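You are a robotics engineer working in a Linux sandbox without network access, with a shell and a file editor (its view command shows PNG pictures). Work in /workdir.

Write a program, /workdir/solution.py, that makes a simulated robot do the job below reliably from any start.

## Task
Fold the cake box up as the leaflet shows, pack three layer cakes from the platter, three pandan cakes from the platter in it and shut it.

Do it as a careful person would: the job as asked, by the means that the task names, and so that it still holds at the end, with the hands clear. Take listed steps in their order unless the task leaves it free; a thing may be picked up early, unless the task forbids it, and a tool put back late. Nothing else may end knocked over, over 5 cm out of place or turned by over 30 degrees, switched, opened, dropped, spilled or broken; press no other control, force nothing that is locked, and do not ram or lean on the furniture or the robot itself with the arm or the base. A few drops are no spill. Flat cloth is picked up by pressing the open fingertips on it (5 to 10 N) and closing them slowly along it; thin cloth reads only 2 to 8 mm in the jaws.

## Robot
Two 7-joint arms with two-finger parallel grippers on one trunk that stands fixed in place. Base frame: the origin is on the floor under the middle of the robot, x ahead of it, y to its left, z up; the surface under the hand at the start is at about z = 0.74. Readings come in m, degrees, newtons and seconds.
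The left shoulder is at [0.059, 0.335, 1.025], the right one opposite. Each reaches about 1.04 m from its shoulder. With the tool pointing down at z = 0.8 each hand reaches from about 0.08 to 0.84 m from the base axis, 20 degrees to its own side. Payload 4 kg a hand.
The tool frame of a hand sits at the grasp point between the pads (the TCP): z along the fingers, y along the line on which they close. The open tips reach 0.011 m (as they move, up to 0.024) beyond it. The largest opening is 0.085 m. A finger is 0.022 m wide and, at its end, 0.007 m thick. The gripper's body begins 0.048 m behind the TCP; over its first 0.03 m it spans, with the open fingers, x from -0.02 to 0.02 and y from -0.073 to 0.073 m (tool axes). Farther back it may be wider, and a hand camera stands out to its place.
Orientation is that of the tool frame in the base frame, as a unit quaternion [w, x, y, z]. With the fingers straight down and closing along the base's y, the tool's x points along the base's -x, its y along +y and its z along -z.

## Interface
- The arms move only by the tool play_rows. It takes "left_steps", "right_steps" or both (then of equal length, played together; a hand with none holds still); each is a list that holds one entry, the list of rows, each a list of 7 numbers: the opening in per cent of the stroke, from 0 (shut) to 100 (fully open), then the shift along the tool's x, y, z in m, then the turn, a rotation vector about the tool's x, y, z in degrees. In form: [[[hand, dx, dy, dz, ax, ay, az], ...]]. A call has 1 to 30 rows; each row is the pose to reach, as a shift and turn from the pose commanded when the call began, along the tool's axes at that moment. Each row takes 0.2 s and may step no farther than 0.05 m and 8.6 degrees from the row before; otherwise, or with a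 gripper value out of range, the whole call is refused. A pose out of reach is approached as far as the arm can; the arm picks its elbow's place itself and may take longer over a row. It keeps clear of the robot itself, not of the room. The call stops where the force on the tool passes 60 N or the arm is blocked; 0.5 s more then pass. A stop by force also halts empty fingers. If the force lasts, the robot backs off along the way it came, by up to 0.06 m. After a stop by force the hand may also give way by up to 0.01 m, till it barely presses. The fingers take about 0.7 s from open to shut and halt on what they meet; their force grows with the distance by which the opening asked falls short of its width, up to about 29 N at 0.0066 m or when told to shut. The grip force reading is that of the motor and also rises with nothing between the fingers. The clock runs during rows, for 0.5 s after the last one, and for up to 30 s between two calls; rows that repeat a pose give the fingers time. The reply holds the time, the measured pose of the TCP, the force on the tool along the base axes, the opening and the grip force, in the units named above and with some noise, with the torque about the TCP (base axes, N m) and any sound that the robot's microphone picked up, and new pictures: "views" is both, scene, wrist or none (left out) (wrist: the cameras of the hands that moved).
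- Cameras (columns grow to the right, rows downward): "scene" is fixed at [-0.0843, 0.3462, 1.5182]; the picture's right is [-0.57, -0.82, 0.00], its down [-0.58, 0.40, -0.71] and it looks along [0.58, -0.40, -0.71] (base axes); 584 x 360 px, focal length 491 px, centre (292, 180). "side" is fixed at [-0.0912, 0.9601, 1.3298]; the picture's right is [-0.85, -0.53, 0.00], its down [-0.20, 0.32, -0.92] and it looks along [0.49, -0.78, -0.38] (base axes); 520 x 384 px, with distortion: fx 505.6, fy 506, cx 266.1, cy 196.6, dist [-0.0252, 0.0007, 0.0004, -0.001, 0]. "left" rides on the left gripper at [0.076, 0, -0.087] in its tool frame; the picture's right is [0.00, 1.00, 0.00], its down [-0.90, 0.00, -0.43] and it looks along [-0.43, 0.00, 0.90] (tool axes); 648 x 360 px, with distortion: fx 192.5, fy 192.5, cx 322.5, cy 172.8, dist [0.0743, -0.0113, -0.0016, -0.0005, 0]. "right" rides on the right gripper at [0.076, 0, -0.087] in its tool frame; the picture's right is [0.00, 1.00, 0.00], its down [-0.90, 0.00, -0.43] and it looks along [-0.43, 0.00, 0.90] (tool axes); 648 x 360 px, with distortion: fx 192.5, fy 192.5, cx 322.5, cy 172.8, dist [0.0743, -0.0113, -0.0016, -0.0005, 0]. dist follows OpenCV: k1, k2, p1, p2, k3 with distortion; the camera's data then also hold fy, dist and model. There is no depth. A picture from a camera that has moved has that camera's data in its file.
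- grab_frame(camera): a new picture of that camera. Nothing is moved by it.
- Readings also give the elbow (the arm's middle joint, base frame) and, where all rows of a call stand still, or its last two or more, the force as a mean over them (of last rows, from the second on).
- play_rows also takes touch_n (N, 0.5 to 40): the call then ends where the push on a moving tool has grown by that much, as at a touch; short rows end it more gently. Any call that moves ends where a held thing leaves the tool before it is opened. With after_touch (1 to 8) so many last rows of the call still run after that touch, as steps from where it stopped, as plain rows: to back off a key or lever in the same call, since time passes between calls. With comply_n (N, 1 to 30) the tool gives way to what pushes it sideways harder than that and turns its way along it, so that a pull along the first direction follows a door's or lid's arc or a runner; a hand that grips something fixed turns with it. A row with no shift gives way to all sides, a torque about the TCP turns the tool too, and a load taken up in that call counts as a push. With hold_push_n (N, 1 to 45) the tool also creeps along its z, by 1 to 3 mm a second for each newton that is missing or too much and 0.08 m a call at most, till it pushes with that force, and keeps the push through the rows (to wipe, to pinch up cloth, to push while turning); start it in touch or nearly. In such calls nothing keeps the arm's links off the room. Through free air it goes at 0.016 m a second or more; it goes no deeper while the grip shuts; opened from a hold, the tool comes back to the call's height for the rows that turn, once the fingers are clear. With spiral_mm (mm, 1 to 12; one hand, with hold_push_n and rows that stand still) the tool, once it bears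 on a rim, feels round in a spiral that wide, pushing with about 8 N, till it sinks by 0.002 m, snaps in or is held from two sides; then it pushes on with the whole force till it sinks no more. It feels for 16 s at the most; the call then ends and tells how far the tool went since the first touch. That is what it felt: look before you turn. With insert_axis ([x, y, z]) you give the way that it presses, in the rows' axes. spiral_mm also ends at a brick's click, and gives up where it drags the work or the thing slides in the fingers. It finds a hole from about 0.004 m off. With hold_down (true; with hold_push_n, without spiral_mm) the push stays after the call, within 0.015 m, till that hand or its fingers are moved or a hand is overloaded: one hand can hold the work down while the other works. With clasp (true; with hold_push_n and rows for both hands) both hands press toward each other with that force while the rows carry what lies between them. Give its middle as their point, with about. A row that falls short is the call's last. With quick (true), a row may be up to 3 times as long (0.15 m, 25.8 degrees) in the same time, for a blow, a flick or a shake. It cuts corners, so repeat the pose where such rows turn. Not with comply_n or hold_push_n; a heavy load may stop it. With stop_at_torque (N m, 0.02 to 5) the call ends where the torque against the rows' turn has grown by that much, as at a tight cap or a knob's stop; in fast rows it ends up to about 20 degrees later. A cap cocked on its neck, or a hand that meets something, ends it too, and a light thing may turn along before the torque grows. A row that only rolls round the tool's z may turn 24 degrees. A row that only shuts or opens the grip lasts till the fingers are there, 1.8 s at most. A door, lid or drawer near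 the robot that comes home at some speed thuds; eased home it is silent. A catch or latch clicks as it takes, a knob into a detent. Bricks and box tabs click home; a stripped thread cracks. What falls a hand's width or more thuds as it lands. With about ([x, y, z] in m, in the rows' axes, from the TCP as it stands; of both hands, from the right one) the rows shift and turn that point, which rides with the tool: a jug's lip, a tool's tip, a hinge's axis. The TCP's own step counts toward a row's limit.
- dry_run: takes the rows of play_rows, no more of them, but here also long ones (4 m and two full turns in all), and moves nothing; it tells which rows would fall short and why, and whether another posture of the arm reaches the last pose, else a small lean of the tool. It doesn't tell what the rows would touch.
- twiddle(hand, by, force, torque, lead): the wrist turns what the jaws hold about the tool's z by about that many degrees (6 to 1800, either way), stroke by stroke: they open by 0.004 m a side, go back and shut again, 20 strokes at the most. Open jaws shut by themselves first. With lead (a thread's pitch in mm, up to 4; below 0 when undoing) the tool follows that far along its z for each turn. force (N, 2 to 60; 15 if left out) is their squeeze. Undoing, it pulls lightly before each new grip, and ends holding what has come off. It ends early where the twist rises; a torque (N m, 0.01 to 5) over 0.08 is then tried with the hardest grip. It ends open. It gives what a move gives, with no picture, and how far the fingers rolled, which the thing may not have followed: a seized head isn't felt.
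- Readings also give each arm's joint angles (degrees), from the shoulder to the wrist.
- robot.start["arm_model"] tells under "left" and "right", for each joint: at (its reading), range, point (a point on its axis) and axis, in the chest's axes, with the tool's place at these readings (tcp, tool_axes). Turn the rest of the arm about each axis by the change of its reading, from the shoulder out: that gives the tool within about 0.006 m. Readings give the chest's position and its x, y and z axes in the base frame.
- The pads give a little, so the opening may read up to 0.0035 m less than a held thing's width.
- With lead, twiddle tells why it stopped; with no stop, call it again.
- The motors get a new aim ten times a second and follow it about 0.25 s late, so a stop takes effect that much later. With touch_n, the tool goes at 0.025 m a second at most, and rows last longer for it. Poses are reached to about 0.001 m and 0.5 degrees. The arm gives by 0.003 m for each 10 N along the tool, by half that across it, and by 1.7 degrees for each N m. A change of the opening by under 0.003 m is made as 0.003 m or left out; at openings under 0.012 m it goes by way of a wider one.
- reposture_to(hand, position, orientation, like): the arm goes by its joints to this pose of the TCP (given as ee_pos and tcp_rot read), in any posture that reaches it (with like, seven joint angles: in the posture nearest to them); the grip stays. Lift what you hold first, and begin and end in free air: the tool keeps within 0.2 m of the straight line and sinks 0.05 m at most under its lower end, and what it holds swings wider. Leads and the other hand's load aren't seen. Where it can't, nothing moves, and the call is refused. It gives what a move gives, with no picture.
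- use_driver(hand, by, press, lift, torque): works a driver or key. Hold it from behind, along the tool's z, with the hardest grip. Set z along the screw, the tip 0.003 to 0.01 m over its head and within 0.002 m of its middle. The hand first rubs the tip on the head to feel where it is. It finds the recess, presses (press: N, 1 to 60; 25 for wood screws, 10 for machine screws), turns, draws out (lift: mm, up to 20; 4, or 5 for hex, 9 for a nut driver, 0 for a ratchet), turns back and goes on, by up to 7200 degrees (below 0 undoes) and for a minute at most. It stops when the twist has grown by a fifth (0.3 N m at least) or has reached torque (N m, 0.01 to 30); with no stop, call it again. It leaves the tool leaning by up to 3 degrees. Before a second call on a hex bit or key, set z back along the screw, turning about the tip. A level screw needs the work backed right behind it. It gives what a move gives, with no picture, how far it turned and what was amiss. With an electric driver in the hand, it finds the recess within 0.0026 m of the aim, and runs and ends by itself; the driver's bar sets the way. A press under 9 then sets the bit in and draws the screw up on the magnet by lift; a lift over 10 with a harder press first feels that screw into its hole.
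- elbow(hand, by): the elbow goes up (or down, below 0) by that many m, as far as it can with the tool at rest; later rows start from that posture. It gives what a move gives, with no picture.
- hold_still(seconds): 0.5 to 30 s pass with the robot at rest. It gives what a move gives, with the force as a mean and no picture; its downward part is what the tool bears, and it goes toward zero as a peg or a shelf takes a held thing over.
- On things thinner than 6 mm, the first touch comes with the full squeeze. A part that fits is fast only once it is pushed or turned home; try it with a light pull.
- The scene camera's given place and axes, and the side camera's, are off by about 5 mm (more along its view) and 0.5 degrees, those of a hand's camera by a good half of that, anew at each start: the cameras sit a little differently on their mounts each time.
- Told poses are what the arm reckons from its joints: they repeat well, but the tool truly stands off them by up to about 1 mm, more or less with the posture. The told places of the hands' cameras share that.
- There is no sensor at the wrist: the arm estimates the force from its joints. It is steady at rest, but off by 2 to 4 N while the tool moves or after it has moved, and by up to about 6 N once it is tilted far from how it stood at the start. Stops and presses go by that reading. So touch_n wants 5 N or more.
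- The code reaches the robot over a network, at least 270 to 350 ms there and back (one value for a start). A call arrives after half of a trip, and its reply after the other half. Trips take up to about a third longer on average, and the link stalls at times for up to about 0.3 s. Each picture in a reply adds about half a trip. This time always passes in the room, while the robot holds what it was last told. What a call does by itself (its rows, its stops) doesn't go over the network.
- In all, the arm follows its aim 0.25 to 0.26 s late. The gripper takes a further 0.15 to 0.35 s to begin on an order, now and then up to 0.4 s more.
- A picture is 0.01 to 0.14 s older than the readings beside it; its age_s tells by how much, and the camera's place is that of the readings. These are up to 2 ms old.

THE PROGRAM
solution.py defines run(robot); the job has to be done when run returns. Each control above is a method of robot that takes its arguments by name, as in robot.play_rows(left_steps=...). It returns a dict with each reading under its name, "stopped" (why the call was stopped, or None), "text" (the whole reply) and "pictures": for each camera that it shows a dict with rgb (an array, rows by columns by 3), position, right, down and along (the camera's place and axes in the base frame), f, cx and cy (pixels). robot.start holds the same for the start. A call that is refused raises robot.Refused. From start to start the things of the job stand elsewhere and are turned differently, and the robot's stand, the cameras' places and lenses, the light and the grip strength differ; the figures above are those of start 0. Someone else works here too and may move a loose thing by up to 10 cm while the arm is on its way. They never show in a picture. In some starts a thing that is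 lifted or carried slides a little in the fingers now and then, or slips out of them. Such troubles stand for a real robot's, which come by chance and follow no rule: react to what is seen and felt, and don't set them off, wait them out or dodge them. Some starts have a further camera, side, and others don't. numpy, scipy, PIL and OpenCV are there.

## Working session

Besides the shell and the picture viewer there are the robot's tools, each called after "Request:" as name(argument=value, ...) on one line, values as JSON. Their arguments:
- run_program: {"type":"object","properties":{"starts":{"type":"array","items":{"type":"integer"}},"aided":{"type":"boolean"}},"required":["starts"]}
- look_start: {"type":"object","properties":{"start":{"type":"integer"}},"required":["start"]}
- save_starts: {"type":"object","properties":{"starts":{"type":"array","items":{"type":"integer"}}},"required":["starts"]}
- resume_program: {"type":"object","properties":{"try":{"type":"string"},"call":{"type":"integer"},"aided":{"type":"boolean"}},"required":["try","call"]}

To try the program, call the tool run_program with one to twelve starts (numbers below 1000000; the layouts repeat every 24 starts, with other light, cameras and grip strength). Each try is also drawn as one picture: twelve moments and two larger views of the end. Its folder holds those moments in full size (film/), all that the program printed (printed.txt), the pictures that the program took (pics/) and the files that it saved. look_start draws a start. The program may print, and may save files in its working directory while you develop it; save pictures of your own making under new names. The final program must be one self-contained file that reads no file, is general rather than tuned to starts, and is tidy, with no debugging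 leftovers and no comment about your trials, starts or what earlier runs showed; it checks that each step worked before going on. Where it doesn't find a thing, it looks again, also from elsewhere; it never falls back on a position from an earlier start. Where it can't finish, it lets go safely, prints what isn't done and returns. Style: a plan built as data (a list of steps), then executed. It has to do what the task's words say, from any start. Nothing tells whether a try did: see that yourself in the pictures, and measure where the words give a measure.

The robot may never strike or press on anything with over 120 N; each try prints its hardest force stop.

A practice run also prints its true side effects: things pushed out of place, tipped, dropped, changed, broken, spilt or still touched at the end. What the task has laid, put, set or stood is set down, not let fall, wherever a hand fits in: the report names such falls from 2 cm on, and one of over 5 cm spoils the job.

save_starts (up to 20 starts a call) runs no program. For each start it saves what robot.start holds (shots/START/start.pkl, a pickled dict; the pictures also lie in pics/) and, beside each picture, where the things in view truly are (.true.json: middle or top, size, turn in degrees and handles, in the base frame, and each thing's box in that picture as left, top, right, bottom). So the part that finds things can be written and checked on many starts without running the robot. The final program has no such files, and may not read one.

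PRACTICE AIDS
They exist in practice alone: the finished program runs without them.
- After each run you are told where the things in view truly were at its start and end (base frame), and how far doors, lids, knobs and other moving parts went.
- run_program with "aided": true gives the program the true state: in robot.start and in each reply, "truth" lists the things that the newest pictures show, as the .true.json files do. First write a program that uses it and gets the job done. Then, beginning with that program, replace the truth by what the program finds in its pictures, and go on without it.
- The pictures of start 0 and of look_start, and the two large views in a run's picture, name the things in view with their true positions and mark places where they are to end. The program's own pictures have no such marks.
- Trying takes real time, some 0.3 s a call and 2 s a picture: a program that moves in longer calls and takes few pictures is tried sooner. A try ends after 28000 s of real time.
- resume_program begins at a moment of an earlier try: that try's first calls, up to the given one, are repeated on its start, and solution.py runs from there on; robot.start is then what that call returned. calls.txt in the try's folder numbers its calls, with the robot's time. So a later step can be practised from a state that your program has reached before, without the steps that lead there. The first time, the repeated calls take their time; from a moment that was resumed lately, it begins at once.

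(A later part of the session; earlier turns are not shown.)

View /workdir/v/o.png

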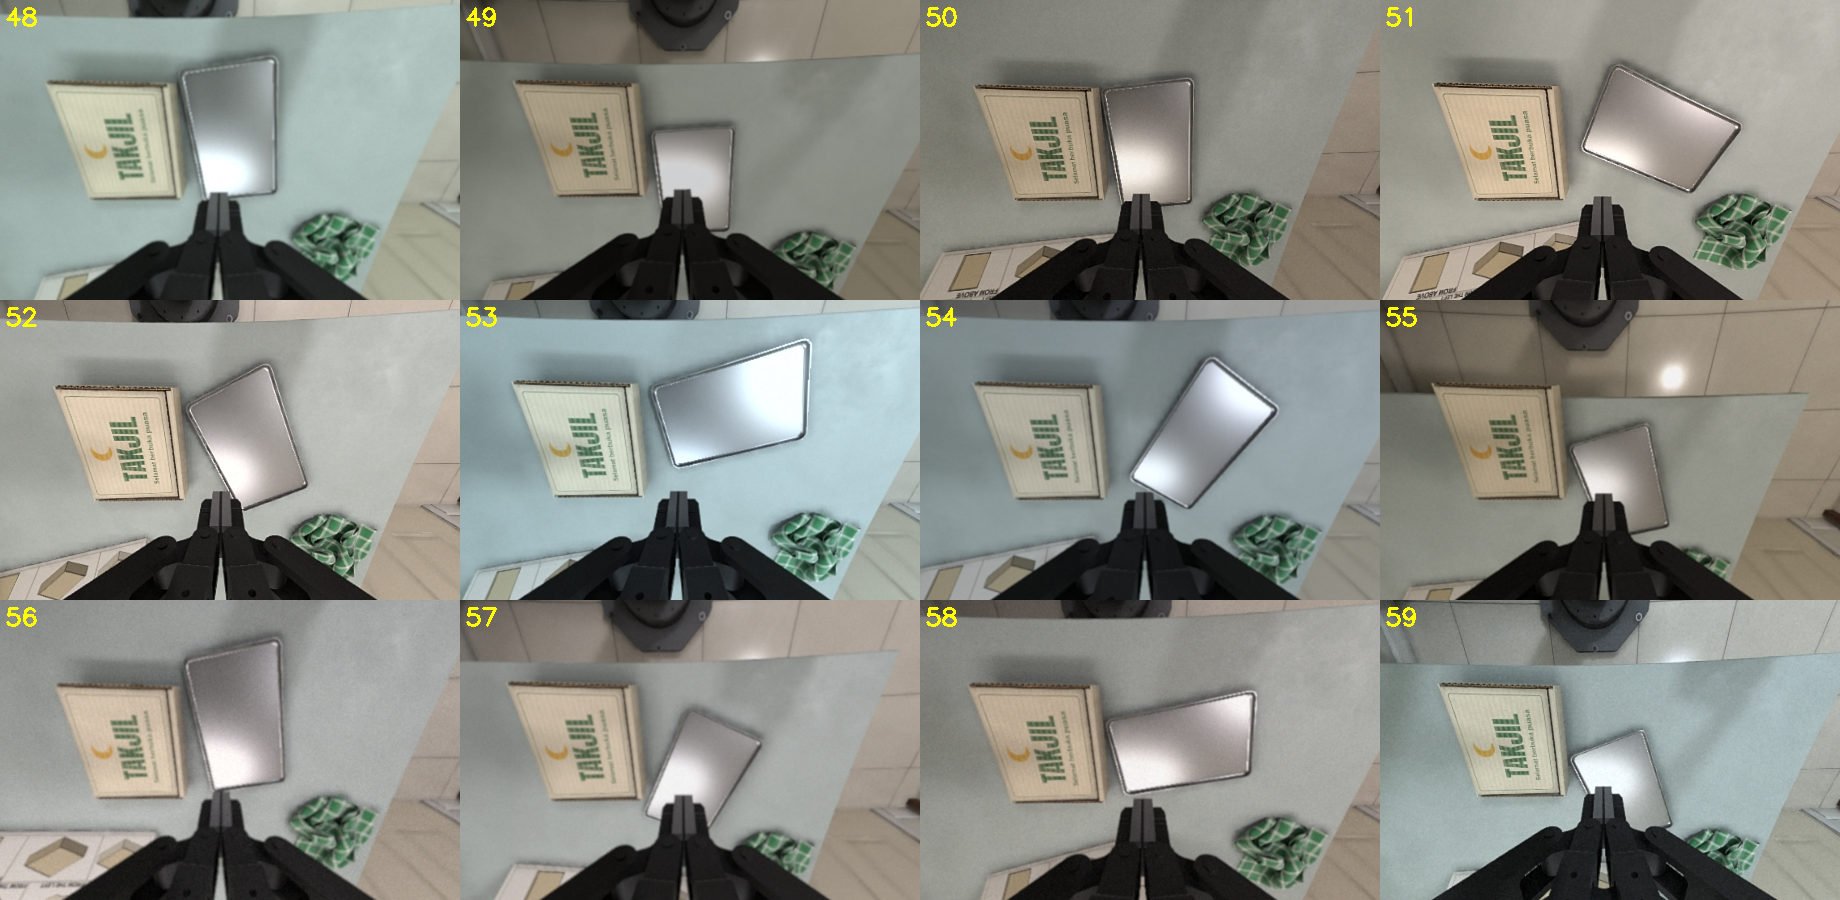

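View /workdir/runs/078_start58/film.png

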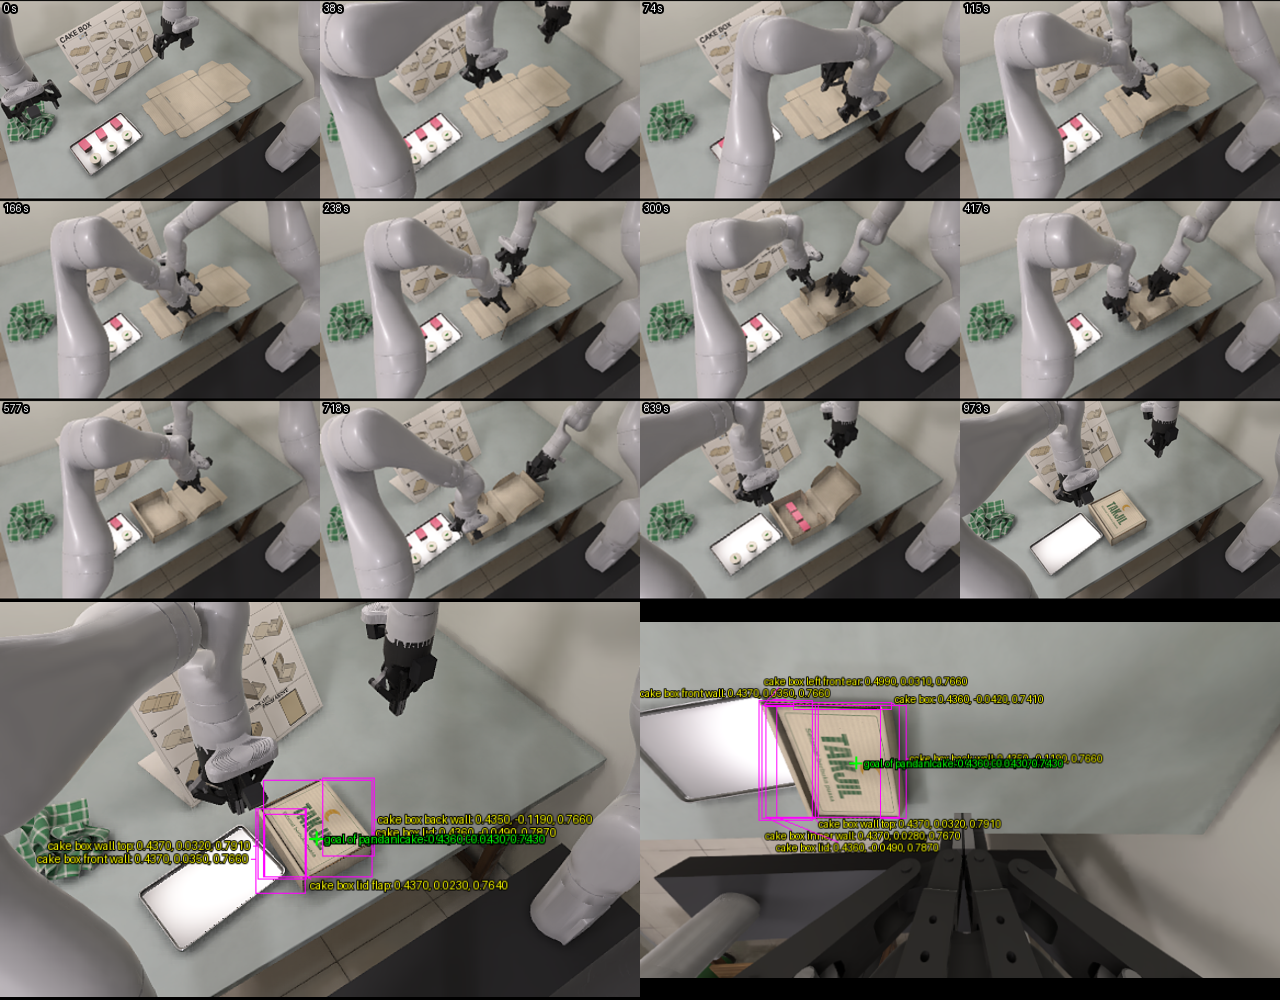

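```bash
cd /workdir && md5sum solution.py && wc -l solution.py && ls
```

```text
ae32d8e73b53dc8c3e94ce049566ee1f  solution.py
1608 solution.py
dl.sh
e1.py
e_drop.py
e_slip.py
e_sq.py
e_sq2.py
e_w.py
e_w2.py
fit.py
geo.py
kin.py
lay.py
ld.py
lg.sh
lib0.py
lib1.py
lib1_048.py
mk.sh
mkd.sh
mke.sh
mock.py
mock2.py
pics
rect.py
runs
shots
sm.py
solution.py
src
src_056
src_064
src_065
src_068
src_074
src_078
st.py
st_038.py
st_043.py
st_048.py
start0
v
vis
```

Request:
run_program(starts=[60,61,62,63,64,65,66,67,68,69,70,71])

```text
start 60: the program ran to its end; ended at 994 s after 512 calls; force stops 0; side effects: none; picture: runs/079_start60/film.png
truly, at the start (base frame, m): cake box middle [0.488, -0.236, 0.741], turned 161.0 degrees; layer cake middle [0.642, -0.003, 0.755], turned -175.0 degrees; cake box inside top [0.487, -0.238, 0.743], turned 161.0 degrees; layer cake middle [0.635, 0.137, 0.755], turned -173.0 degrees; layer cake middle [0.639, 0.067, 0.755], turned 178.0 degrees; pandan cake middle [0.566, 0.133, 0.755], turned -177.0 degrees; pandan cake middle [0.569, 0.063, 0.755], turned -127.0 degrees; pandan cake middle [0.572, -0.006, 0.755], turned -77.0 degrees; platter middle [0.605, 0.065, 0.746], turned -177.0 degrees; green napkin middle [0.738, 0.291, 0.755], its own corners [[0.709, 0.27, 0.741], [0.683, 0.3, 0.77], [0.676, 0.351, 0.743], [0.834, 0.217, 0.741]], 29% lying open; cake box back wall middle [0.455, -0.332, 0.741], turned to -0.0 degrees (shut 90.0, open 0.0); cake box right side middle [0.378, -0.199, 0.741], turned to 0.0 degrees (shut 90.0, open 0.0); cake box left side middle [0.598, -0.274, 0.741], turned to 0.0 degrees (shut 90.0, open 0.0); cake box front wall middle [0.521, -0.141, 0.741], turned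 to -0.0 degrees (shut 90.0, open 0.0); cake box inner wall middle [0.538, -0.088, 0.741], turned to -0.0 degrees (shut 90.0, open 0.0); cake box right back ear middle [0.345, -0.294, 0.741], turned to 0.0 degrees (shut 90.0, open 0.0)
truly, at the end (base frame, m): cake box middle [0.434, -0.146, 0.741], turned 180.0 degrees; layer cake middle [0.487, -0.15, 0.754], turned -180.0 degrees; cake box inside top [0.433, -0.148, 0.743], turned 180.0 degrees; layer cake middle [0.436, -0.149, 0.754], turned 180.0 degrees; layer cake middle [0.384, -0.149, 0.754], turned 180.0 degrees; pandan cake middle [0.464, -0.19, 0.754], turned -114.0 degrees; pandan cake middle [0.403, -0.189, 0.754], turned -62.0 degrees; pandan cake middle [0.433, -0.107, 0.754], turned -165.0 degrees; cake box wall top middle [0.434, -0.072, 0.791], turned to 87.4 degrees (shut 90.0, open 0.0); cake box front wall middle [0.434, -0.069, 0.766], turned to 89.4 degrees (shut 90.0, open 0.0); cake box inner wall middle [0.434, -0.076, 0.767], turned to 91.8 degrees (shut 90.0, open 0.0); cake box right front ear middle [0.371, -0.072, 0.766], turned to 89.6 degrees (shut 90.0, open 0.0); cake box lid flap middle [0.434, -0.081, 0.764], turned to 84.7 degrees (shut 90.0, open 0.0); cake box back wall middle [0.433, -0.224, 0.766], turned to 87.6 degrees (shut 90.0, open 0.0); cake box left front ear middle [0.496, -0.073, 0.766], turned to 89.6 degrees (shut 90.0, open 0.0); cake box left back ear middle [0.497, -0.22, 0.766], turned to 89.4 degrees (shut 90.0, open 0.0)
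truly, parts that move: cake box back wall turns from 90 (shut) to 0 (open) degrees: -0 at the start, -0.1 to 90.5 on the way, 87.6 at the end; cake box right side turns from 90 (shut) to 0 (open) degrees: 0 at the start, 0 to 159.4 on the way, 89.8 at the end; cake box left side turns from 90 (shut) to 0 (open) degrees: 0 at the start, 0 to 159.6 on the way, 89.8 at the end; cake box front wall turns from 90 (shut) to 0 (open) degrees: -0 at the start, -0 to 91.3 on the way, 89.4 at the end; cake box inner wall turns from 90 (shut) to 0 (open) degrees: -0 at the start, -0 to 154.4 on the way, 91.8 at the end; cake box right back ear turns from 90 (shut) to 0 (open) degrees: 0 at the start, -70.2 to 168.1 on the way, 89.4 at the end; cake box right front ear turns from 90 (shut) to 0 (open) degrees: -0 at the start, -70.3 to 168.4 on the way, 89.6 at the end; cake box wall top turns from 90 (shut) to 0 (open) degrees: -0 at the start, -0 to 95 on the way, 87.4 at the end
the pandan cake is not in the jaws

start 61: the program ran to its end; ended at 1044 s after 507 calls; force stops 0; side effects: none; picture: runs/079_start61/film.png
truly, at the start (base frame, m): cake box middle [0.401, -0.13, 0.741], turned 157.0 degrees; layer cake middle [0.439, 0.259, 0.755], turned -103.0 degrees; cake box inside top [0.4, -0.132, 0.743], turned 157.0 degrees; layer cake middle [0.508, 0.249, 0.755], turned -96.0 degrees; layer cake middle [0.37, 0.269, 0.755], turned -94.0 degrees; pandan cake middle [0.36, 0.2, 0.755], turned -98.0 degrees; pandan cake middle [0.498, 0.18, 0.755], turned 2.0 degrees; pandan cake middle [0.429, 0.19, 0.755], turned -48.0 degrees; cake box right front ear middle [0.333, 0.009, 0.741], turned to -0.0 degrees (shut 90.0, open 0.0); cake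 box front wall middle [0.44, -0.037, 0.741], turned to -0.0 degrees (shut 90.0, open 0.0); cake box wall top middle [0.451, -0.011, 0.741], turned to -0.0 degrees (shut 90.0, open 0.0); cake box inner wall middle [0.461, 0.014, 0.741], turned to -0.0 degrees (shut 90.0, open 0.0); cake box right side middle [0.294, -0.086, 0.741], turned to -0.0 degrees (shut 90.0, open 0.0); platter middle [0.434, 0.225, 0.746], turned -98.0 degrees; green napkin middle [0.688, 0.441, 0.755], its own corners [[0.659, 0.42, 0.741], [0.633, 0.45, 0.77], [0.626, 0.501, 0.743], [0.784, 0.367, 0.741]], 29% lying open; cake box left front ear middle [0.547, -0.081, 0.741], turned to -0.0 degrees (shut 90.0, open 0.0)
truly, at the end (base frame, m): cake box middle [0.434, 0.01, 0.741], turned 180.0 degrees; layer cake middle [0.487, 0.006, 0.754], turned 179.0 degrees; cake box inside top [0.434, 0.008, 0.743], turned 180.0 degrees; layer cake middle [0.382, 0.007, 0.754], turned 180.0 degrees; layer cake middle [0.433, 0.006, 0.754], turned 179.0 degrees; pandan cake middle [0.465, -0.036, 0.754], turned -35.0 degrees; pandan cake middle [0.403, -0.035, 0.754], turned 15.0 degrees; pandan cake middle [0.435, 0.048, 0.754], turned -84.0 degrees; cake box wall top middle [0.435, 0.083, 0.791], turned to 87.1 degrees (shut 90.0, open 0.0); cake box front wall middle [0.435, 0.087, 0.766], turned to 89.4 degrees (shut 90.0, open 0.0); cake box inner wall middle [0.435, 0.08, 0.767], turned to 92.1 degrees (shut 90.0, open 0.0); cake box right front ear middle [0.372, 0.084, 0.766], turned to 89.6 degrees (shut 90.0, open 0.0); cake box lid flap middle [0.435, 0.075, 0.764], turned to 84.7 degrees (shut 90.0, open 0.0); cake box left front ear middle [0.497, 0.083, 0.766], turned to 89.6 degrees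 (shut 90.0, open 0.0); cake box back wall middle [0.434, -0.068, 0.766], turned to 87.6 degrees (shut 90.0, open 0.0); cake box lid middle [0.434, 0.003, 0.787], turned to 95.0 degrees (shut 90.0, open 0.0)
truly, parts that move: cake box right front ear turns from 90 (shut) to 0 (open) degrees: -0 at the start, -74.1 to 168.9 on the way, 89.6 at the end; cake box front wall turns from 90 (shut) to 0 (open) degrees: -0 at the start, -0 to 90.8 on the way, 89.4 at the end; cake box wall top turns from 90 (shut) to 0 (open) degrees: -0 at the start, -0 to 95 on the way, 87.1 at the end; cake box inner wall turns from 90 (shut) to 0 (open) degrees: -0 at the start, -0 to 154.4 on the way, 92.1 at the end; cake box right side turns from 90 (shut) to 0 (open) degrees: -0 at the start, -0 to 160.2 on the way, 89.8 at the end; cake box left front ear turns from 90 (shut) to 0 (open) degrees: -0 at the start, -73.9 to 171.2 on the way, 89.6 at the end; cake box left side turns from 90 (shut) to 0 (open) degrees: -0 at the start, -0 to 160.2 on the way, 89.8 at the end; cake box left back ear turns from 90 (shut) to 0 (open) degrees: 0 at the start, -73.9 to 168.6 on the way, 89.4 at the end

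start 62: the program ran to its end; ended at 991 s after 480 calls; force stops 0; side effects: none; picture: runs/079_start62/film.png
truly, at the start (base frame, m): cake box middle [0.473, -0.287, 0.741], turned -171.0 degrees; layer cake middle [0.56, 0.023, 0.755], turned 74.0 degrees; cake box inside top [0.473, -0.289, 0.743], turned -171.0 degrees; layer cake middle [0.494, 0.047, 0.755], turned 65.0 degrees; layer cake middle [0.428, 0.07, 0.755], turned 72.0 degrees; pandan cake middle [0.584, 0.089, 0.755], turned 70.0 degrees; pandan cake middle [0.452, 0.136, 0.755], turned 170.0 degrees; pandan cake middle [0.518, 0.113, 0.755], turned 120.0 degrees; platter middle [0.506, 0.079, 0.746], turned 70.0 degrees; cake box back wall middle [0.488, -0.387, 0.741], turned to -0.0 degrees (shut 90.0, open 0.0); cake box front wall middle [0.457, -0.187, 0.741], turned to -0.0 degrees (shut 90.0, open 0.0); cake box right side middle [0.358, -0.304, 0.741], turned to 0.0 degrees (shut 90.0, open 0.0); cake box left side middle [0.587, -0.27, 0.741], turned to 0.0 degrees (shut 90.0, open 0.0); cake box wall top middle [0.453, -0.159, 0.741], turned to -0.0 degrees (shut 90.0, open 0.0); cake box right back ear middle [0.373, -0.404, 0.741], turned to 0.0 degrees (shut 90.0, open 0.0); cake box right front ear middle [0.343, -0.203, 0.741], turned to -0.0 degrees (shut 90.0, open 0.0)
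truly, at the end (base frame, m): cake box middle [0.433, -0.099, 0.741], turned 179.0 degrees; layer cake middle [0.487, -0.103, 0.754], turned -1.0 degrees; cake box inside top [0.433, -0.101, 0.743], turned 179.0 degrees; layer cake middle [0.434, -0.102, 0.754], turned -1.0 degrees; layer cake middle [0.382, -0.101, 0.754], turned -1.0 degrees; pandan cake middle [0.463, -0.141, 0.754], turned 141.0 degrees; pandan cake middle [0.401, -0.143, 0.754], turned -175.0 degrees; pandan cake middle [0.433, -0.058, 0.754], turned 85.0 degrees; cake box wall top middle [0.434, -0.025, 0.791], turned to 86.1 degrees (shut 90.0, open 0.0); cake box front wall middle [0.434, -0.022, 0.766], turned to 89.4 degrees (shut 90.0, open 0.0); cake box inner wall middle [0.434, -0.029, 0.767], turned to 93.0 degrees (shut 90.0, open 0.0); cake box right front ear middle [0.372, -0.025, 0.766], turned to 89.6 degrees (shut 90.0, open 0.0); cake box lid flap middle [0.434, -0.034, 0.765], turned to 85.2 degrees (shut 90.0, open 0.0); cake box back wall middle [0.432, -0.177, 0.766], turned to 87.6 degrees (shut 90.0, open 0.0); cake box left front ear middle [0.496, -0.026, 0.766], turned to 89.6 degrees (shut 90.0, open 0.0); cake box left back ear middle [0.496, -0.173, 0.766], turned to 89.4 degrees (shut 90.0, open 0.0)
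truly, parts that move: cake box back wall turns from 90 (shut) to 0 (open) degrees: -0 at the start, -0.1 to 90.5 on the way, 87.6 at the end; cake box front wall turns from 90 (shut) to 0 (open) degrees: -0 at the start, -0 to 90.6 on the way, 89.4 at the end; cake box right side turns from 90 (shut) to 0 (open) degrees: 0 at the start, 0 to 160 on the way, 89.8 at the end; cake box left side turns from 90 (shut) to 0 (open) degrees: 0 at the start, 0 to 160.6 on the way, 89.8 at the end; cake box wall top turns from 90 (shut) to 0 (open) degrees: -0 at the start, -0 to 95 on the way, 86.1 at the end; cake box right back ear turns from 90 (shut) to 0 (open) degrees: 0 at the start, -73.2 to 169.8 on the way, 89.4 at the end; cake box right front ear turns from 90 (shut) to 0 (open) degrees: -0 at the start, -73.2 to 168.1 on the way, 89.6 at the end; cake box inner wall turns from 90 (shut) to 0 (open) degrees: -0 at the start, -0.1 to 154.4 on the way, 93 at the end

start 63: the program ran to its end; ended at 1005 s after 486 calls; force stops 0; side effects: none; picture: runs/079_start63/film.png
truly, at the start (base frame, m): cake box middle [0.528, -0.189, 0.741], turned -171.0 degrees; layer cake middle [0.589, 0.233, 0.755], turned -86.0 degrees; cake box inside top [0.529, -0.191, 0.743], turned -171.0 degrees; layer cake middle [0.519, 0.23, 0.755], turned -93.0 degrees; layer cake middle [0.449, 0.228, 0.755], turned -84.0 degrees; pandan cake middle [0.591, 0.163, 0.755], turned 12.0 degrees; pandan cake middle [0.521, 0.16, 0.755], turned -38.0 degrees; pandan cake middle [0.451, 0.158, 0.755], turned -88.0 degrees; cake box front wall middle [0.513, -0.089, 0.741], turned to -0.0 degrees (shut 90.0, open 0.0); cake box wall top middle [0.508,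 -0.061, 0.741], turned to -0.0 degrees (shut 90.0, open 0.0); cake box inner wall middle [0.504, -0.034, 0.741], turned to 0.0 degrees (shut 90.0, open 0.0); cake box left front ear middle [0.627, -0.07, 0.741], turned to -0.0 degrees (shut 90.0, open 0.0); platter middle [0.52, 0.196, 0.746], turned -88.0 degrees; cake box left side middle [0.643, -0.171, 0.741], turned to 0.0 degrees (shut 90.0, open 0.0); cake box right front ear middle [0.398, -0.106, 0.741], turned to -0.0 degrees (shut 90.0, open 0.0); cake box right side middle [0.414, -0.207, 0.741], turned to 0.0 degrees (shut 90.0, open 0.0)
truly, at the end (base frame, m): cake box middle [0.438, 0.005, 0.741], turned 179.0 degrees; layer cake middle [0.489, 0.0, 0.754], turned 179.0 degrees; cake box inside top [0.438, 0.004, 0.743], turned 179.0 degrees; layer cake middle [0.437, 0.002, 0.754], turned 179.0 degrees; layer cake middle [0.384, 0.003, 0.754], turned 179.0 degrees; pandan cake middle [0.466, -0.039, 0.754], turned -65.0 degrees; pandan cake middle [0.404, -0.038, 0.754], turned -40.0 degrees; pandan cake middle [0.437, 0.043, 0.754], turned 26.0 degrees; cake box wall top middle [0.439, 0.079, 0.791], turned to 87.2 degrees (shut 90.0, open 0.0); cake box front wall middle [0.439, 0.082, 0.766], turned to 89.4 degrees (shut 90.0, open 0.0); cake box inner wall middle [0.439, 0.075, 0.767], turned to 91.9 degrees (shut 90.0, open 0.0); cake box right front ear middle [0.377, 0.08, 0.766], turned to 89.6 degrees (shut 90.0, open 0.0); cake box lid flap middle [0.439, 0.07, 0.765], turned to 85.0 degrees (shut 90.0, open 0.0); cake box back wall middle [0.436, -0.072, 0.766], turned to 87.6 degrees (shut 90.0, open 0.0); cake box left front ear middle [0.502, 0.077, 0.766], turned to 89.6 degrees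 (shut 90.0, open 0.0); cake box left back ear middle [0.5, -0.07, 0.766], turned to 89.4 degrees (shut 90.0, open 0.0)
truly, parts that move: cake box front wall turns from 90 (shut) to 0 (open) degrees: -0 at the start, -0 to 90.8 on the way, 89.4 at the end; cake box wall top turns from 90 (shut) to 0 (open) degrees: -0 at the start, -0 to 95 on the way, 87.2 at the end; cake box inner wall turns from 90 (shut) to 0 (open) degrees: 0 at the start, 0 to 154.4 on the way, 91.9 at the end; cake box left front ear turns from 90 (shut) to 0 (open) degrees: -0 at the start, -72.3 to 168.7 on the way, 89.6 at the end; cake box left side turns from 90 (shut) to 0 (open) degrees: 0 at the start, 0 to 159.9 on the way, 89.8 at the end; cake box right front ear turns from 90 (shut) to 0 (open) degrees: -0 at the start, -74.7 to 169.4 on the way, 89.6 at the end; cake box right side turns from 90 (shut) to 0 (open) degrees: 0 at the start, 0 to 160.1 on the way, 89.8 at the end; cake box right back ear turns from 90 (shut) to 0 (open) degrees: 0 at the start, -74.6 to 169.2 on the way, 89.4 at the end

start 64: the program ran to its end; ended at 1008 s after 494 calls; force stops 0; side effects: none; picture: runs/079_start64/film.png
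truly, at the start (base frame, m): cake box middle [0.418, -0.112, 0.741], turned -162.0 degrees; layer cake middle [0.452, 0.329, 0.755], turned -174.0 degrees; cake box inside top [0.418, -0.113, 0.743], turned -162.0 degrees; layer cake middle [0.457, 0.189, 0.755], turned -176.0 degrees; layer cake middle [0.455, 0.259, 0.755], turned 177.0 degrees; pandan cake middle [0.382, 0.326, 0.755], turned -178.0 degrees; pandan cake middle [0.388, 0.186, 0.755], turned -78.0 degrees; pandan cake middle [0.385, 0.256, 0.755], turned -128.0 degrees; cake box front wall middle [0.387, -0.015, 0.741], turned to -0.0 degrees (shut 90.0, open 0.0); cake box wall top middle [0.379, 0.012, 0.741], turned to -0.0 degrees (shut 90.0, open 0.0); cake box inner wall middle [0.37, 0.038, 0.741], turned to 0.0 degrees (shut 90.0, open 0.0); cake box right front ear middle [0.276, -0.049, 0.741], turned to -0.0 degrees (shut 90.0, open 0.0); cake box right side middle [0.307, -0.147, 0.741], turned to 0.0 degrees (shut 90.0, open 0.0); platter middle [0.421, 0.257, 0.746], turned -178.0 degrees; cake box left front ear middle [0.497, 0.021, 0.741], turned to -0.0 degrees (shut 90.0, open 0.0); cake box left side middle [0.528, -0.077, 0.741], turned to 0.0 degrees (shut 90.0, open 0.0)
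truly, at the end (base frame, m): cake box middle [0.438, 0.011, 0.741], turned 180.0 degrees; layer cake middle [0.49, 0.009, 0.754], turned 180.0 degrees; cake box inside top [0.438, 0.009, 0.743], turned 180.0 degrees; layer cake middle [0.436, 0.01, 0.754], turned 0.0 degrees; layer cake middle [0.388, 0.01, 0.754], turned 180.0 degrees; pandan cake middle [0.468, -0.032, 0.754], turned -64.0 degrees; pandan cake middle [0.406, -0.033, 0.754], turned -128.0 degrees; pandan cake middle [0.438, 0.051, 0.754], turned 167.0 degrees; cake box wall top middle [0.438, 0.084, 0.791], turned to 87.4 degrees (shut 90.0, open 0.0); cake box front wall middle [0.438, 0.088, 0.766], turned to 89.4 degrees (shut 90.0, open 0.0); cake box inner wall middle [0.438, 0.08, 0.767], turned to 91.8 degrees (shut 90.0, open 0.0); cake box right front ear middle [0.376, 0.084, 0.766], turned to 89.6 degrees (shut 90.0, open 0.0); cake box lid flap middle [0.438, 0.076, 0.764], turned to 84.7 degrees (shut 90.0, open 0.0); cake box back wall middle [0.438, -0.067, 0.766], turned to 87.6 degrees (shut 90.0, open 0.0); cake box left front ear middle [0.501, 0.084, 0.766], turned to 89.6 degrees (shut 90.0, open 0.0); cake box left back ear middle [0.502, -0.063, 0.766], turned to 89.4 degrees (shut 90.0, open 0.0)
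truly, parts that move: cake box front wall turns from 90 (shut) to 0 (open) degrees: -0 at the start, -0 to 90.6 on the way, 89.4 at the end; cake box wall top turns from 90 (shut) to 0 (open) degrees: -0 at the start, -0 to 95 on the way, 87.4 at the end; cake box inner wall turns from 90 (shut) to 0 (open) degrees: 0 at the start, 0 to 154.4 on the way, 91.8 at the end; cake box right front ear turns from 90 (shut) to 0 (open) degrees: -0 at the start, -72.6 to 168.5 on the way, 89.6 at the end; cake box right side turns from 90 (shut) to 0 (open) degrees: 0 at the start, 0 to 159.8 on the way, 89.8 at the end; cake box left front ear turns from 90 (shut) to 0 (open) degrees: -0 at the start, -77.5 to 168 on the way, 89.6 at the end; cake box left side turns from 90 (shut) to 0 (open) degrees: 0 at the start, 0 to 160.8 on the way, 89.8 at the end; cake box back wall turns from 90 (shut) to 0 (open) degrees: -0 at the start, -0.1 to 90.5 on the way, 87.6 at the end

start 65: the program ran to its end; ended at 972 s after 475 calls; force stops 0; side effects: none; picture: runs/079_start65/film.png
truly, at the start (base frame, m): cake box middle [0.497, -0.301, 0.741], turned -173.0 degrees; layer cake middle [0.466, 0.077, 0.755], turned -115.0 degrees; cake box inside top [0.498, -0.303, 0.743], turned -173.0 degrees; layer cake middle [0.4, 0.101, 0.755], turned -106.0 degrees; layer cake middle [0.531, 0.053, 0.755], turned -108.0 degrees; pandan cake middle [0.376, 0.036, 0.755], turned -110.0 degrees; pandan cake middle [0.442, 0.011, 0.755], turned -60.0 degrees; pandan cake middle [0.507, -0.013, 0.755], turned -10.0 degrees; cake box back wall middle [0.51, -0.401, 0.741], turned to -0.0 degrees (shut 90.0, open 0.0); cake box left back ear middle [0.625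, -0.386, 0.741], turned to 0.0 degrees (shut 90.0, open 0.0); cake box left side middle [0.613, -0.286, 0.741], turned to 0.0 degrees (shut 90.0, open 0.0); cake box lid middle [0.522, -0.497, 0.741], turned to 0.0 degrees (shut 90.0, open 0.0); cake box right back ear middle [0.395, -0.416, 0.741], turned to 0.0 degrees (shut 90.0, open 0.0); cake box right side middle [0.382, -0.316, 0.741], turned to 0.0 degrees (shut 90.0, open 0.0); cake box front wall middle [0.485, -0.2, 0.741], turned to -0.0 degrees (shut 90.0, open 0.0); cake box left lid wing middle [0.627, -0.486, 0.741], turned to 0.0 degrees (shut 90.0, open 0.0)
truly, at the end (base frame, m): cake box middle [0.435, -0.149, 0.741], turned 179.0 degrees; layer cake middle [0.488, -0.153, 0.754], turned 179.0 degrees; cake box inside top [0.435, -0.151, 0.743], turned 179.0 degrees; layer cake middle [0.435, -0.152, 0.754], turned 179.0 degrees; layer cake middle [0.383, -0.151, 0.754], turned 179.0 degrees; pandan cake middle [0.466, -0.195, 0.754], turned 18.0 degrees; pandan cake middle [0.405, -0.194, 0.754], turned -82.0 degrees; pandan cake middle [0.437, -0.111, 0.754], turned -26.0 degrees; cake box wall top middle [0.436, -0.076, 0.791], turned to 87.2 degrees (shut 90.0, open 0.0); cake box front wall middle [0.436, -0.073, 0.766], turned to 89.4 degrees (shut 90.0, open 0.0); cake box inner wall middle [0.436, -0.08, 0.767], turned to 91.9 degrees (shut 90.0, open 0.0); cake box right front ear middle [0.374, -0.075, 0.766], turned to 89.6 degrees (shut 90.0, open 0.0); cake box lid flap middle [0.436, -0.084, 0.764], turned to 84.7 degrees (shut 90.0, open 0.0); cake box left front ear middle [0.499, -0.077, 0.766], turned to 89.6 degrees (shut 90.0, open 0.0); cake box back wall middle [0.433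, -0.227, 0.766], turned to 87.6 degrees (shut 90.0, open 0.0); cake box lid middle [0.435, -0.157, 0.787], turned to 95.0 degrees (shut 90.0, open 0.0)
truly, parts that move: cake box back wall turns from 90 (shut) to 0 (open) degrees: -0 at the start, -0.1 to 90.5 on the way, 87.6 at the end; cake box left back ear turns from 90 (shut) to 0 (open) degrees: 0 at the start, -75.8 to 168.5 on the way, 89.4 at the end; cake box left side turns from 90 (shut) to 0 (open) degrees: 0 at the start, 0 to 160.4 on the way, 89.8 at the end; cake box lid turns from 90 (shut) to 0 (open) degrees: 0 at the start, -0.4 to 95 on the way, 95 at the end; cake box right back ear turns from 90 (shut) to 0 (open) degrees: 0 at the start, -75.2 to 168.2 on the way, 89.4 at the end; cake box right side turns from 90 (shut) to 0 (open) degrees: 0 at the start, 0 to 160.5 on the way, 89.8 at the end; cake box front wall turns from 90 (shut) to 0 (open) degrees: -0 at the start, -0 to 90.6 on the way, 89.4 at the end; cake box left lid wing turns from 90 (shut) to 0 (open) degrees: 0 at the start, 0 to 172 on the way, 92.4 at the end

start 66: the program ran to its end; ended at 998 s after 502 calls; force stops 0; side effects: none; picture: runs/079_start66/film.png
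truly, at the start (base frame, m): cake box middle [0.358, -0.169, 0.742], turned -151.0 degrees; layer cake middle [0.438, 0.051, 0.755], turned 162.0 degrees; cake box inside top [0.358, -0.171, 0.743], turned -151.0 degrees; layer cake middle [0.486, 0.183, 0.755], turned 164.0 degrees; layer cake middle [0.462, 0.117, 0.755], turned 155.0 degrees; pandan cake middle [0.397, 0.141, 0.755], turned -150.0 degrees; pandan cake middle [0.421, 0.207, 0.755], turned 160.0 degrees; pandan cake middle [0.373, 0.075, 0.755], turned -100.0 degrees; platter middle [0.43, 0.129, 0.746], turned 160.0 degrees; cake box left back ear middle [0.508, -0.201, 0.741], turned to 0.0 degrees (shut 90.0, open 0.0); cake box left side middle [0.459, -0.113, 0.742], turned to -0.0 degrees (shut 90.0, open 0.0); cake box left lid wing middle [0.547, -0.294, 0.742], turned to 0.0 degrees (shut 90.0, open 0.0); green napkin middle [0.638, 0.34, 0.755], its own corners [[0.609, 0.319, 0.741], [0.584, 0.35, 0.77], [0.576, 0.401, 0.743], [0.734, 0.266, 0.741]], 29% lying open; cake box back wall middle [0.406, -0.258, 0.742], turned to 0.0 degrees (shut 90.0, open 0.0); cake box lid middle [0.453, -0.342, 0.742], turned to -0.0 degrees (shut 90.0, open 0.0); cake box leaflet middle [0.781, -0.158, 0.873], turned -104.0 degrees
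truly, at the end (base frame, m): cake box middle [0.435, -0.088, 0.741], turned 179.0 degrees; layer cake middle [0.488, -0.091, 0.754], turned 178.0 degrees; cake box inside top [0.435, -0.089, 0.743], turned 179.0 degrees; layer cake middle [0.436, -0.09, 0.754], turned -2.0 degrees; layer cake middle [0.383, -0.089, 0.754], turned -1.0 degrees; pandan cake middle [0.465, -0.134, 0.754], turned -137.0 degrees; pandan cake middle [0.403, -0.132, 0.754], turned -72.0 degrees; pandan cake middle [0.436, -0.048, 0.754], turned 173.0 degrees; cake box wall top middle [0.437, -0.014, 0.791], turned to 87.7 degrees (shut 90.0, open 0.0); cake box front wall middle [0.437, -0.011, 0.766], turned to 89.4 degrees (shut 90.0, open 0.0); cake box inner wall middle [0.437, -0.018, 0.767], turned to 91.5 degrees (shut 90.0, open 0.0); cake box right front ear middle [0.375, -0.013, 0.766], turned to 89.6 degrees (shut 90.0, open 0.0); cake box lid flap middle [0.437, -0.022, 0.764], turned to 84.7 degrees (shut 90.0, open 0.0); cake box back wall middle [0.433, -0.165, 0.766], turned to 87.6 degrees (shut 90.0, open 0.0); cake box left front ear middle [0.499, -0.016, 0.766], turned to 89.6 degrees (shut 90.0, open 0.0); cake box left back ear middle [0.498, -0.163, 0.766], turned to 89.4 degrees (shut 90.0, open 0.0)
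truly, parts that move: cake box left back ear turns from 90 (shut) to 0 (open) degrees: 0 at the start, -74.7 to 169.2 on the way, 89.4 at the end; cake box left side turns from 90 (shut) to 0 (open) degrees: -0 at the start, -0 to 160.4 on the way, 89.8 at the end; cake box left lid wing turns from 90 (shut) to 0 (open) degrees: 0 at the start, 0 to 172 on the way, 92.3 at the end; cake box back wall turns from 90 (shut) to 0 (open) degrees: 0 at the start, -0.1 to 90.5 on the way, 87.6 at the end; cake box lid turns from 90 (shut) to 0 (open) degrees: -0 at the start, -0.4 to 95 on the way, 95 at the end; cake box left front ear turns from 90 (shut) to 0 (open) degrees: -0 at the start, -74.7 to 168.4 on the way, 89.6 at the end; cake box right back ear turns from 90 (shut) to 0 (open) degrees: 0 at the start, -70.7 to 168.6 on the way, 89.4 at the end; cake box inner wall turns from 90 (shut) to 0 (open) degrees: 0 at the start, 0 to 154.4 on the way, 91.5 at the end

start 67: the program ran to its end; ended at 1003 s after 474 calls; force stops 0; side effects: none; picture: runs/079_start67/film.png
truly, at the start (base frame, m): cake box middle [0.504, -0.165, 0.741], turned -170.0 degrees; layer cake middle [0.379, 0.296, 0.755], turned -40.0 degrees; cake box inside top [0.504, -0.167, 0.743], turned -170.0 degrees; layer cake middle [0.332, 0.244, 0.755], turned -47.0 degrees; layer cake middle [0.285, 0.192, 0.755], turned -38.0 degrees; pandan cake middle [0.337, 0.145, 0.755], turned -42.0 degrees; pandan cake middle [0.431, 0.249, 0.755], turned 58.0 degrees; pandan cake middle [0.384, 0.197, 0.755], turned 8.0 degrees; green napkin middle [0.638, 0.39, 0.755], its own corners [[0.609, 0.369, 0.741], [0.584, 0.4, 0.77], [0.576, 0.451, 0.743], [0.734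, 0.316, 0.741]], 29% lying open; cake box front wall middle [0.486, -0.066, 0.741], turned to -0.0 degrees (shut 90.0, open 0.0); cake box wall top middle [0.481, -0.038, 0.741], turned to -0.0 degrees (shut 90.0, open 0.0); cake box left front ear middle [0.6, -0.043, 0.741], turned to -0.0 degrees (shut 90.0, open 0.0); cake box inner wall middle [0.476, -0.011, 0.741], turned to 0.0 degrees (shut 90.0, open 0.0); cake box left side middle [0.618, -0.144, 0.741], turned to 0.0 degrees (shut 90.0, open 0.0); cake box right front ear middle [0.371, -0.085, 0.741], turned to -0.0 degrees (shut 90.0, open 0.0); cake box right side middle [0.39, -0.186, 0.741], turned to 0.0 degrees (shut 90.0, open 0.0)
truly, at the end (base frame, m): cake box middle [0.433, -0.002, 0.741], turned 179.0 degrees; layer cake middle [0.489, -0.007, 0.754], turned 179.0 degrees; cake box inside top [0.432, -0.004, 0.743], turned 179.0 degrees; layer cake middle [0.437, -0.006, 0.754], turned 179.0 degrees; layer cake middle [0.384, -0.004, 0.754], turned 179.0 degrees; pandan cake middle [0.463, -0.049, 0.754], turned -14.0 degrees; pandan cake middle [0.401, -0.048, 0.754], turned 21.0 degrees; pandan cake middle [0.433, 0.037, 0.754], turned 57.0 degrees; cake box wall top middle [0.434, 0.071, 0.791], turned to 87.2 degrees (shut 90.0, open 0.0); cake box front wall middle [0.434, 0.074, 0.766], turned to 89.4 degrees (shut 90.0, open 0.0); cake box inner wall middle [0.434, 0.067, 0.767], turned to 92.0 degrees (shut 90.0, open 0.0); cake box right front ear middle [0.372, 0.072, 0.766], turned to 89.6 degrees (shut 90.0, open 0.0); cake box lid flap middle [0.434, 0.063, 0.764], turned to 84.8 degrees (shut 90.0, open 0.0); cake box back wall middle [0.431, -0.08, 0.766], turned to 87.6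 degrees (shut 90.0, open 0.0); cake box left front ear middle [0.496, 0.07, 0.766], turned to 89.6 degrees (shut 90.0, open 0.0); cake box left back ear middle [0.495, -0.077, 0.766], turned to 89.4 degrees (shut 90.0, open 0.0)
truly, parts that move: cake box front wall turns from 90 (shut) to 0 (open) degrees: -0 at the start, -0 to 90.8 on the way, 89.4 at the end; cake box wall top turns from 90 (shut) to 0 (open) degrees: -0 at the start, -0 to 95.1 on the way, 87.2 at the end; cake box left front ear turns from 90 (shut) to 0 (open) degrees: -0 at the start, -74.7 to 169 on the way, 89.6 at the end; cake box inner wall turns from 90 (shut) to 0 (open) degrees: 0 at the start, -0.1 to 154.4 on the way, 92 at the end; cake box left side turns from 90 (shut) to 0 (open) degrees: 0 at the start, 0 to 160.4 on the way, 89.8 at the end; cake box right front ear turns from 90 (shut) to 0 (open) degrees: -0 at the start, -73.9 to 168.8 on the way, 89.6 at the end; cake box right side turns from 90 (shut) to 0 (open) degrees: 0 at the start, 0 to 160.1 on the way, 89.8 at the end; cake box right back ear turns from 90 (shut) to 0 (open) degrees: 0 at the start, -73.8 to 168.5 on the way, 89.4 at the end

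start 68: the program ran to its end; ended at 1026 s after 489 calls; force stops 0; side effects: none; picture: runs/079_start68/film.png
truly, at the start (base frame, m): cake box middle [0.443, -0.093, 0.741], turned 161.0 degrees; layer cake middle [0.471, 0.309, 0.755], turned 158.0 degrees; cake box inside top [0.443, -0.094, 0.743], turned 161.0 degrees; layer cake middle [0.41, 0.183, 0.755], turned 156.0 degrees; layer cake middle [0.441, 0.246, 0.755], turned 149.0 degrees; pandan cake middle [0.408, 0.34, 0.755], turned 154.0 degrees; pandan cake middle [0.378, 0.277, 0.755], turned -156.0 degrees; pandan cake middle [0.347, 0.214, 0.755], turned -106.0 degrees; cake box front wall middle [0.476, 0.003, 0.741], turned to -0.0 degrees (shut 90.0, open 0.0); cake box wall top middle [0.485, 0.03, 0.741], turned to -0.0 degrees (shut 90.0, open 0.0); cake box inner wall middle [0.494, 0.056, 0.741], turned to 0.0 degrees (shut 90.0, open 0.0); cake box right front ear middle [0.366, 0.042, 0.741], turned to -0.0 degrees (shut 90.0, open 0.0); cake box right side middle [0.333, -0.055, 0.741], turned to 0.0 degrees (shut 90.0, open 0.0); cake box left front ear middle [0.586, -0.033, 0.741], turned to -0.0 degrees (shut 90.0, open 0.0); cake box left side middle [0.553, -0.13, 0.741], turned to 0.0 degrees (shut 90.0, open 0.0); cake box back wall middle [0.411, -0.188, 0.741], turned to -0.0 degrees (shut 90.0, open 0.0)
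truly, at the end (base frame, m): cake box middle [0.437, 0.01, 0.741], turned 180.0 degrees; layer cake middle [0.491, 0.007, 0.754], turned 0.0 degrees; cake box inside top [0.437, 0.008, 0.743], turned 180.0 degrees; layer cake middle [0.439, 0.008, 0.754], turned -1.0 degrees; layer cake middle [0.386, 0.008, 0.754], turned -1.0 degrees; pandan cake middle [0.468, -0.035, 0.754], turned -91.0 degrees; pandan cake middle [0.405, -0.035, 0.754], turned -159.0 degrees; pandan cake middle [0.437, 0.05, 0.754], turned 140.0 degrees; cake box wall top middle [0.438, 0.084, 0.791], turned to 87.6 degrees (shut 90.0, open 0.0); cake box front wall middle [0.438, 0.087, 0.766], turned to 89.4 degrees (shut 90.0, open 0.0); cake box inner wall middle [0.438, 0.08, 0.767], turned to 91.6 degrees (shut 90.0, open 0.0); cake box lid flap middle [0.438, 0.075, 0.764], turned to 84.9 degrees (shut 90.0, open 0.0); cake box back wall middle [0.437, -0.068, 0.766], turned to 87.6 degrees (shut 90.0, open 0.0); cake box left front ear middle [0.5, 0.083, 0.766], turned to 89.6 degrees (shut 90.0, open 0.0); cake box lid middle [0.437, 0.003, 0.788], turned to 94.8 degrees (shut 90.0, open 0.0); cake box right back ear middle [0.373, -0.063, 0.766], turned to 89.4 degrees (shut 90.0, open 0.0)
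truly, parts that move: cake box front wall turns from 90 (shut) to 0 (open) degrees: -0 at the start, -0 to 91.1 on the way, 89.4 at the end; cake box wall top turns from 90 (shut) to 0 (open) degrees: -0 at the start, -0 to 95 on the way, 87.6 at the end; cake box inner wall turns from 90 (shut) to 0 (open) degrees: 0 at the start, 0 to 154.4 on the way, 91.6 at the end; cake box right front ear turns from 90 (shut) to 0 (open) degrees: -0 at the start, -73.7 to 169.1 on the way, 89.6 at the end; cake box right side turns from 90 (shut) to 0 (open) degrees: 0 at the start, 0 to 160 on the way, 89.8 at the end; cake box left front ear turns from 90 (shut) to 0 (open) degrees: -0 at the start, -75.6 to 168.7 on the way, 89.6 at the end; cake box left side turns from 90 (shut) to 0 (open) degrees: 0 at the start, 0 to 160.6 on the way, 89.8 at the end; cake box back wall turns from 90 (shut) to 0 (open) degrees: -0 at the start, -0.1 to 90.5 on the way, 87.6 at the end

start 69: the program ran to its end; ended at 986 s after 493 calls; force stops 0; side effects: none; picture: runs/079_start69/film.png
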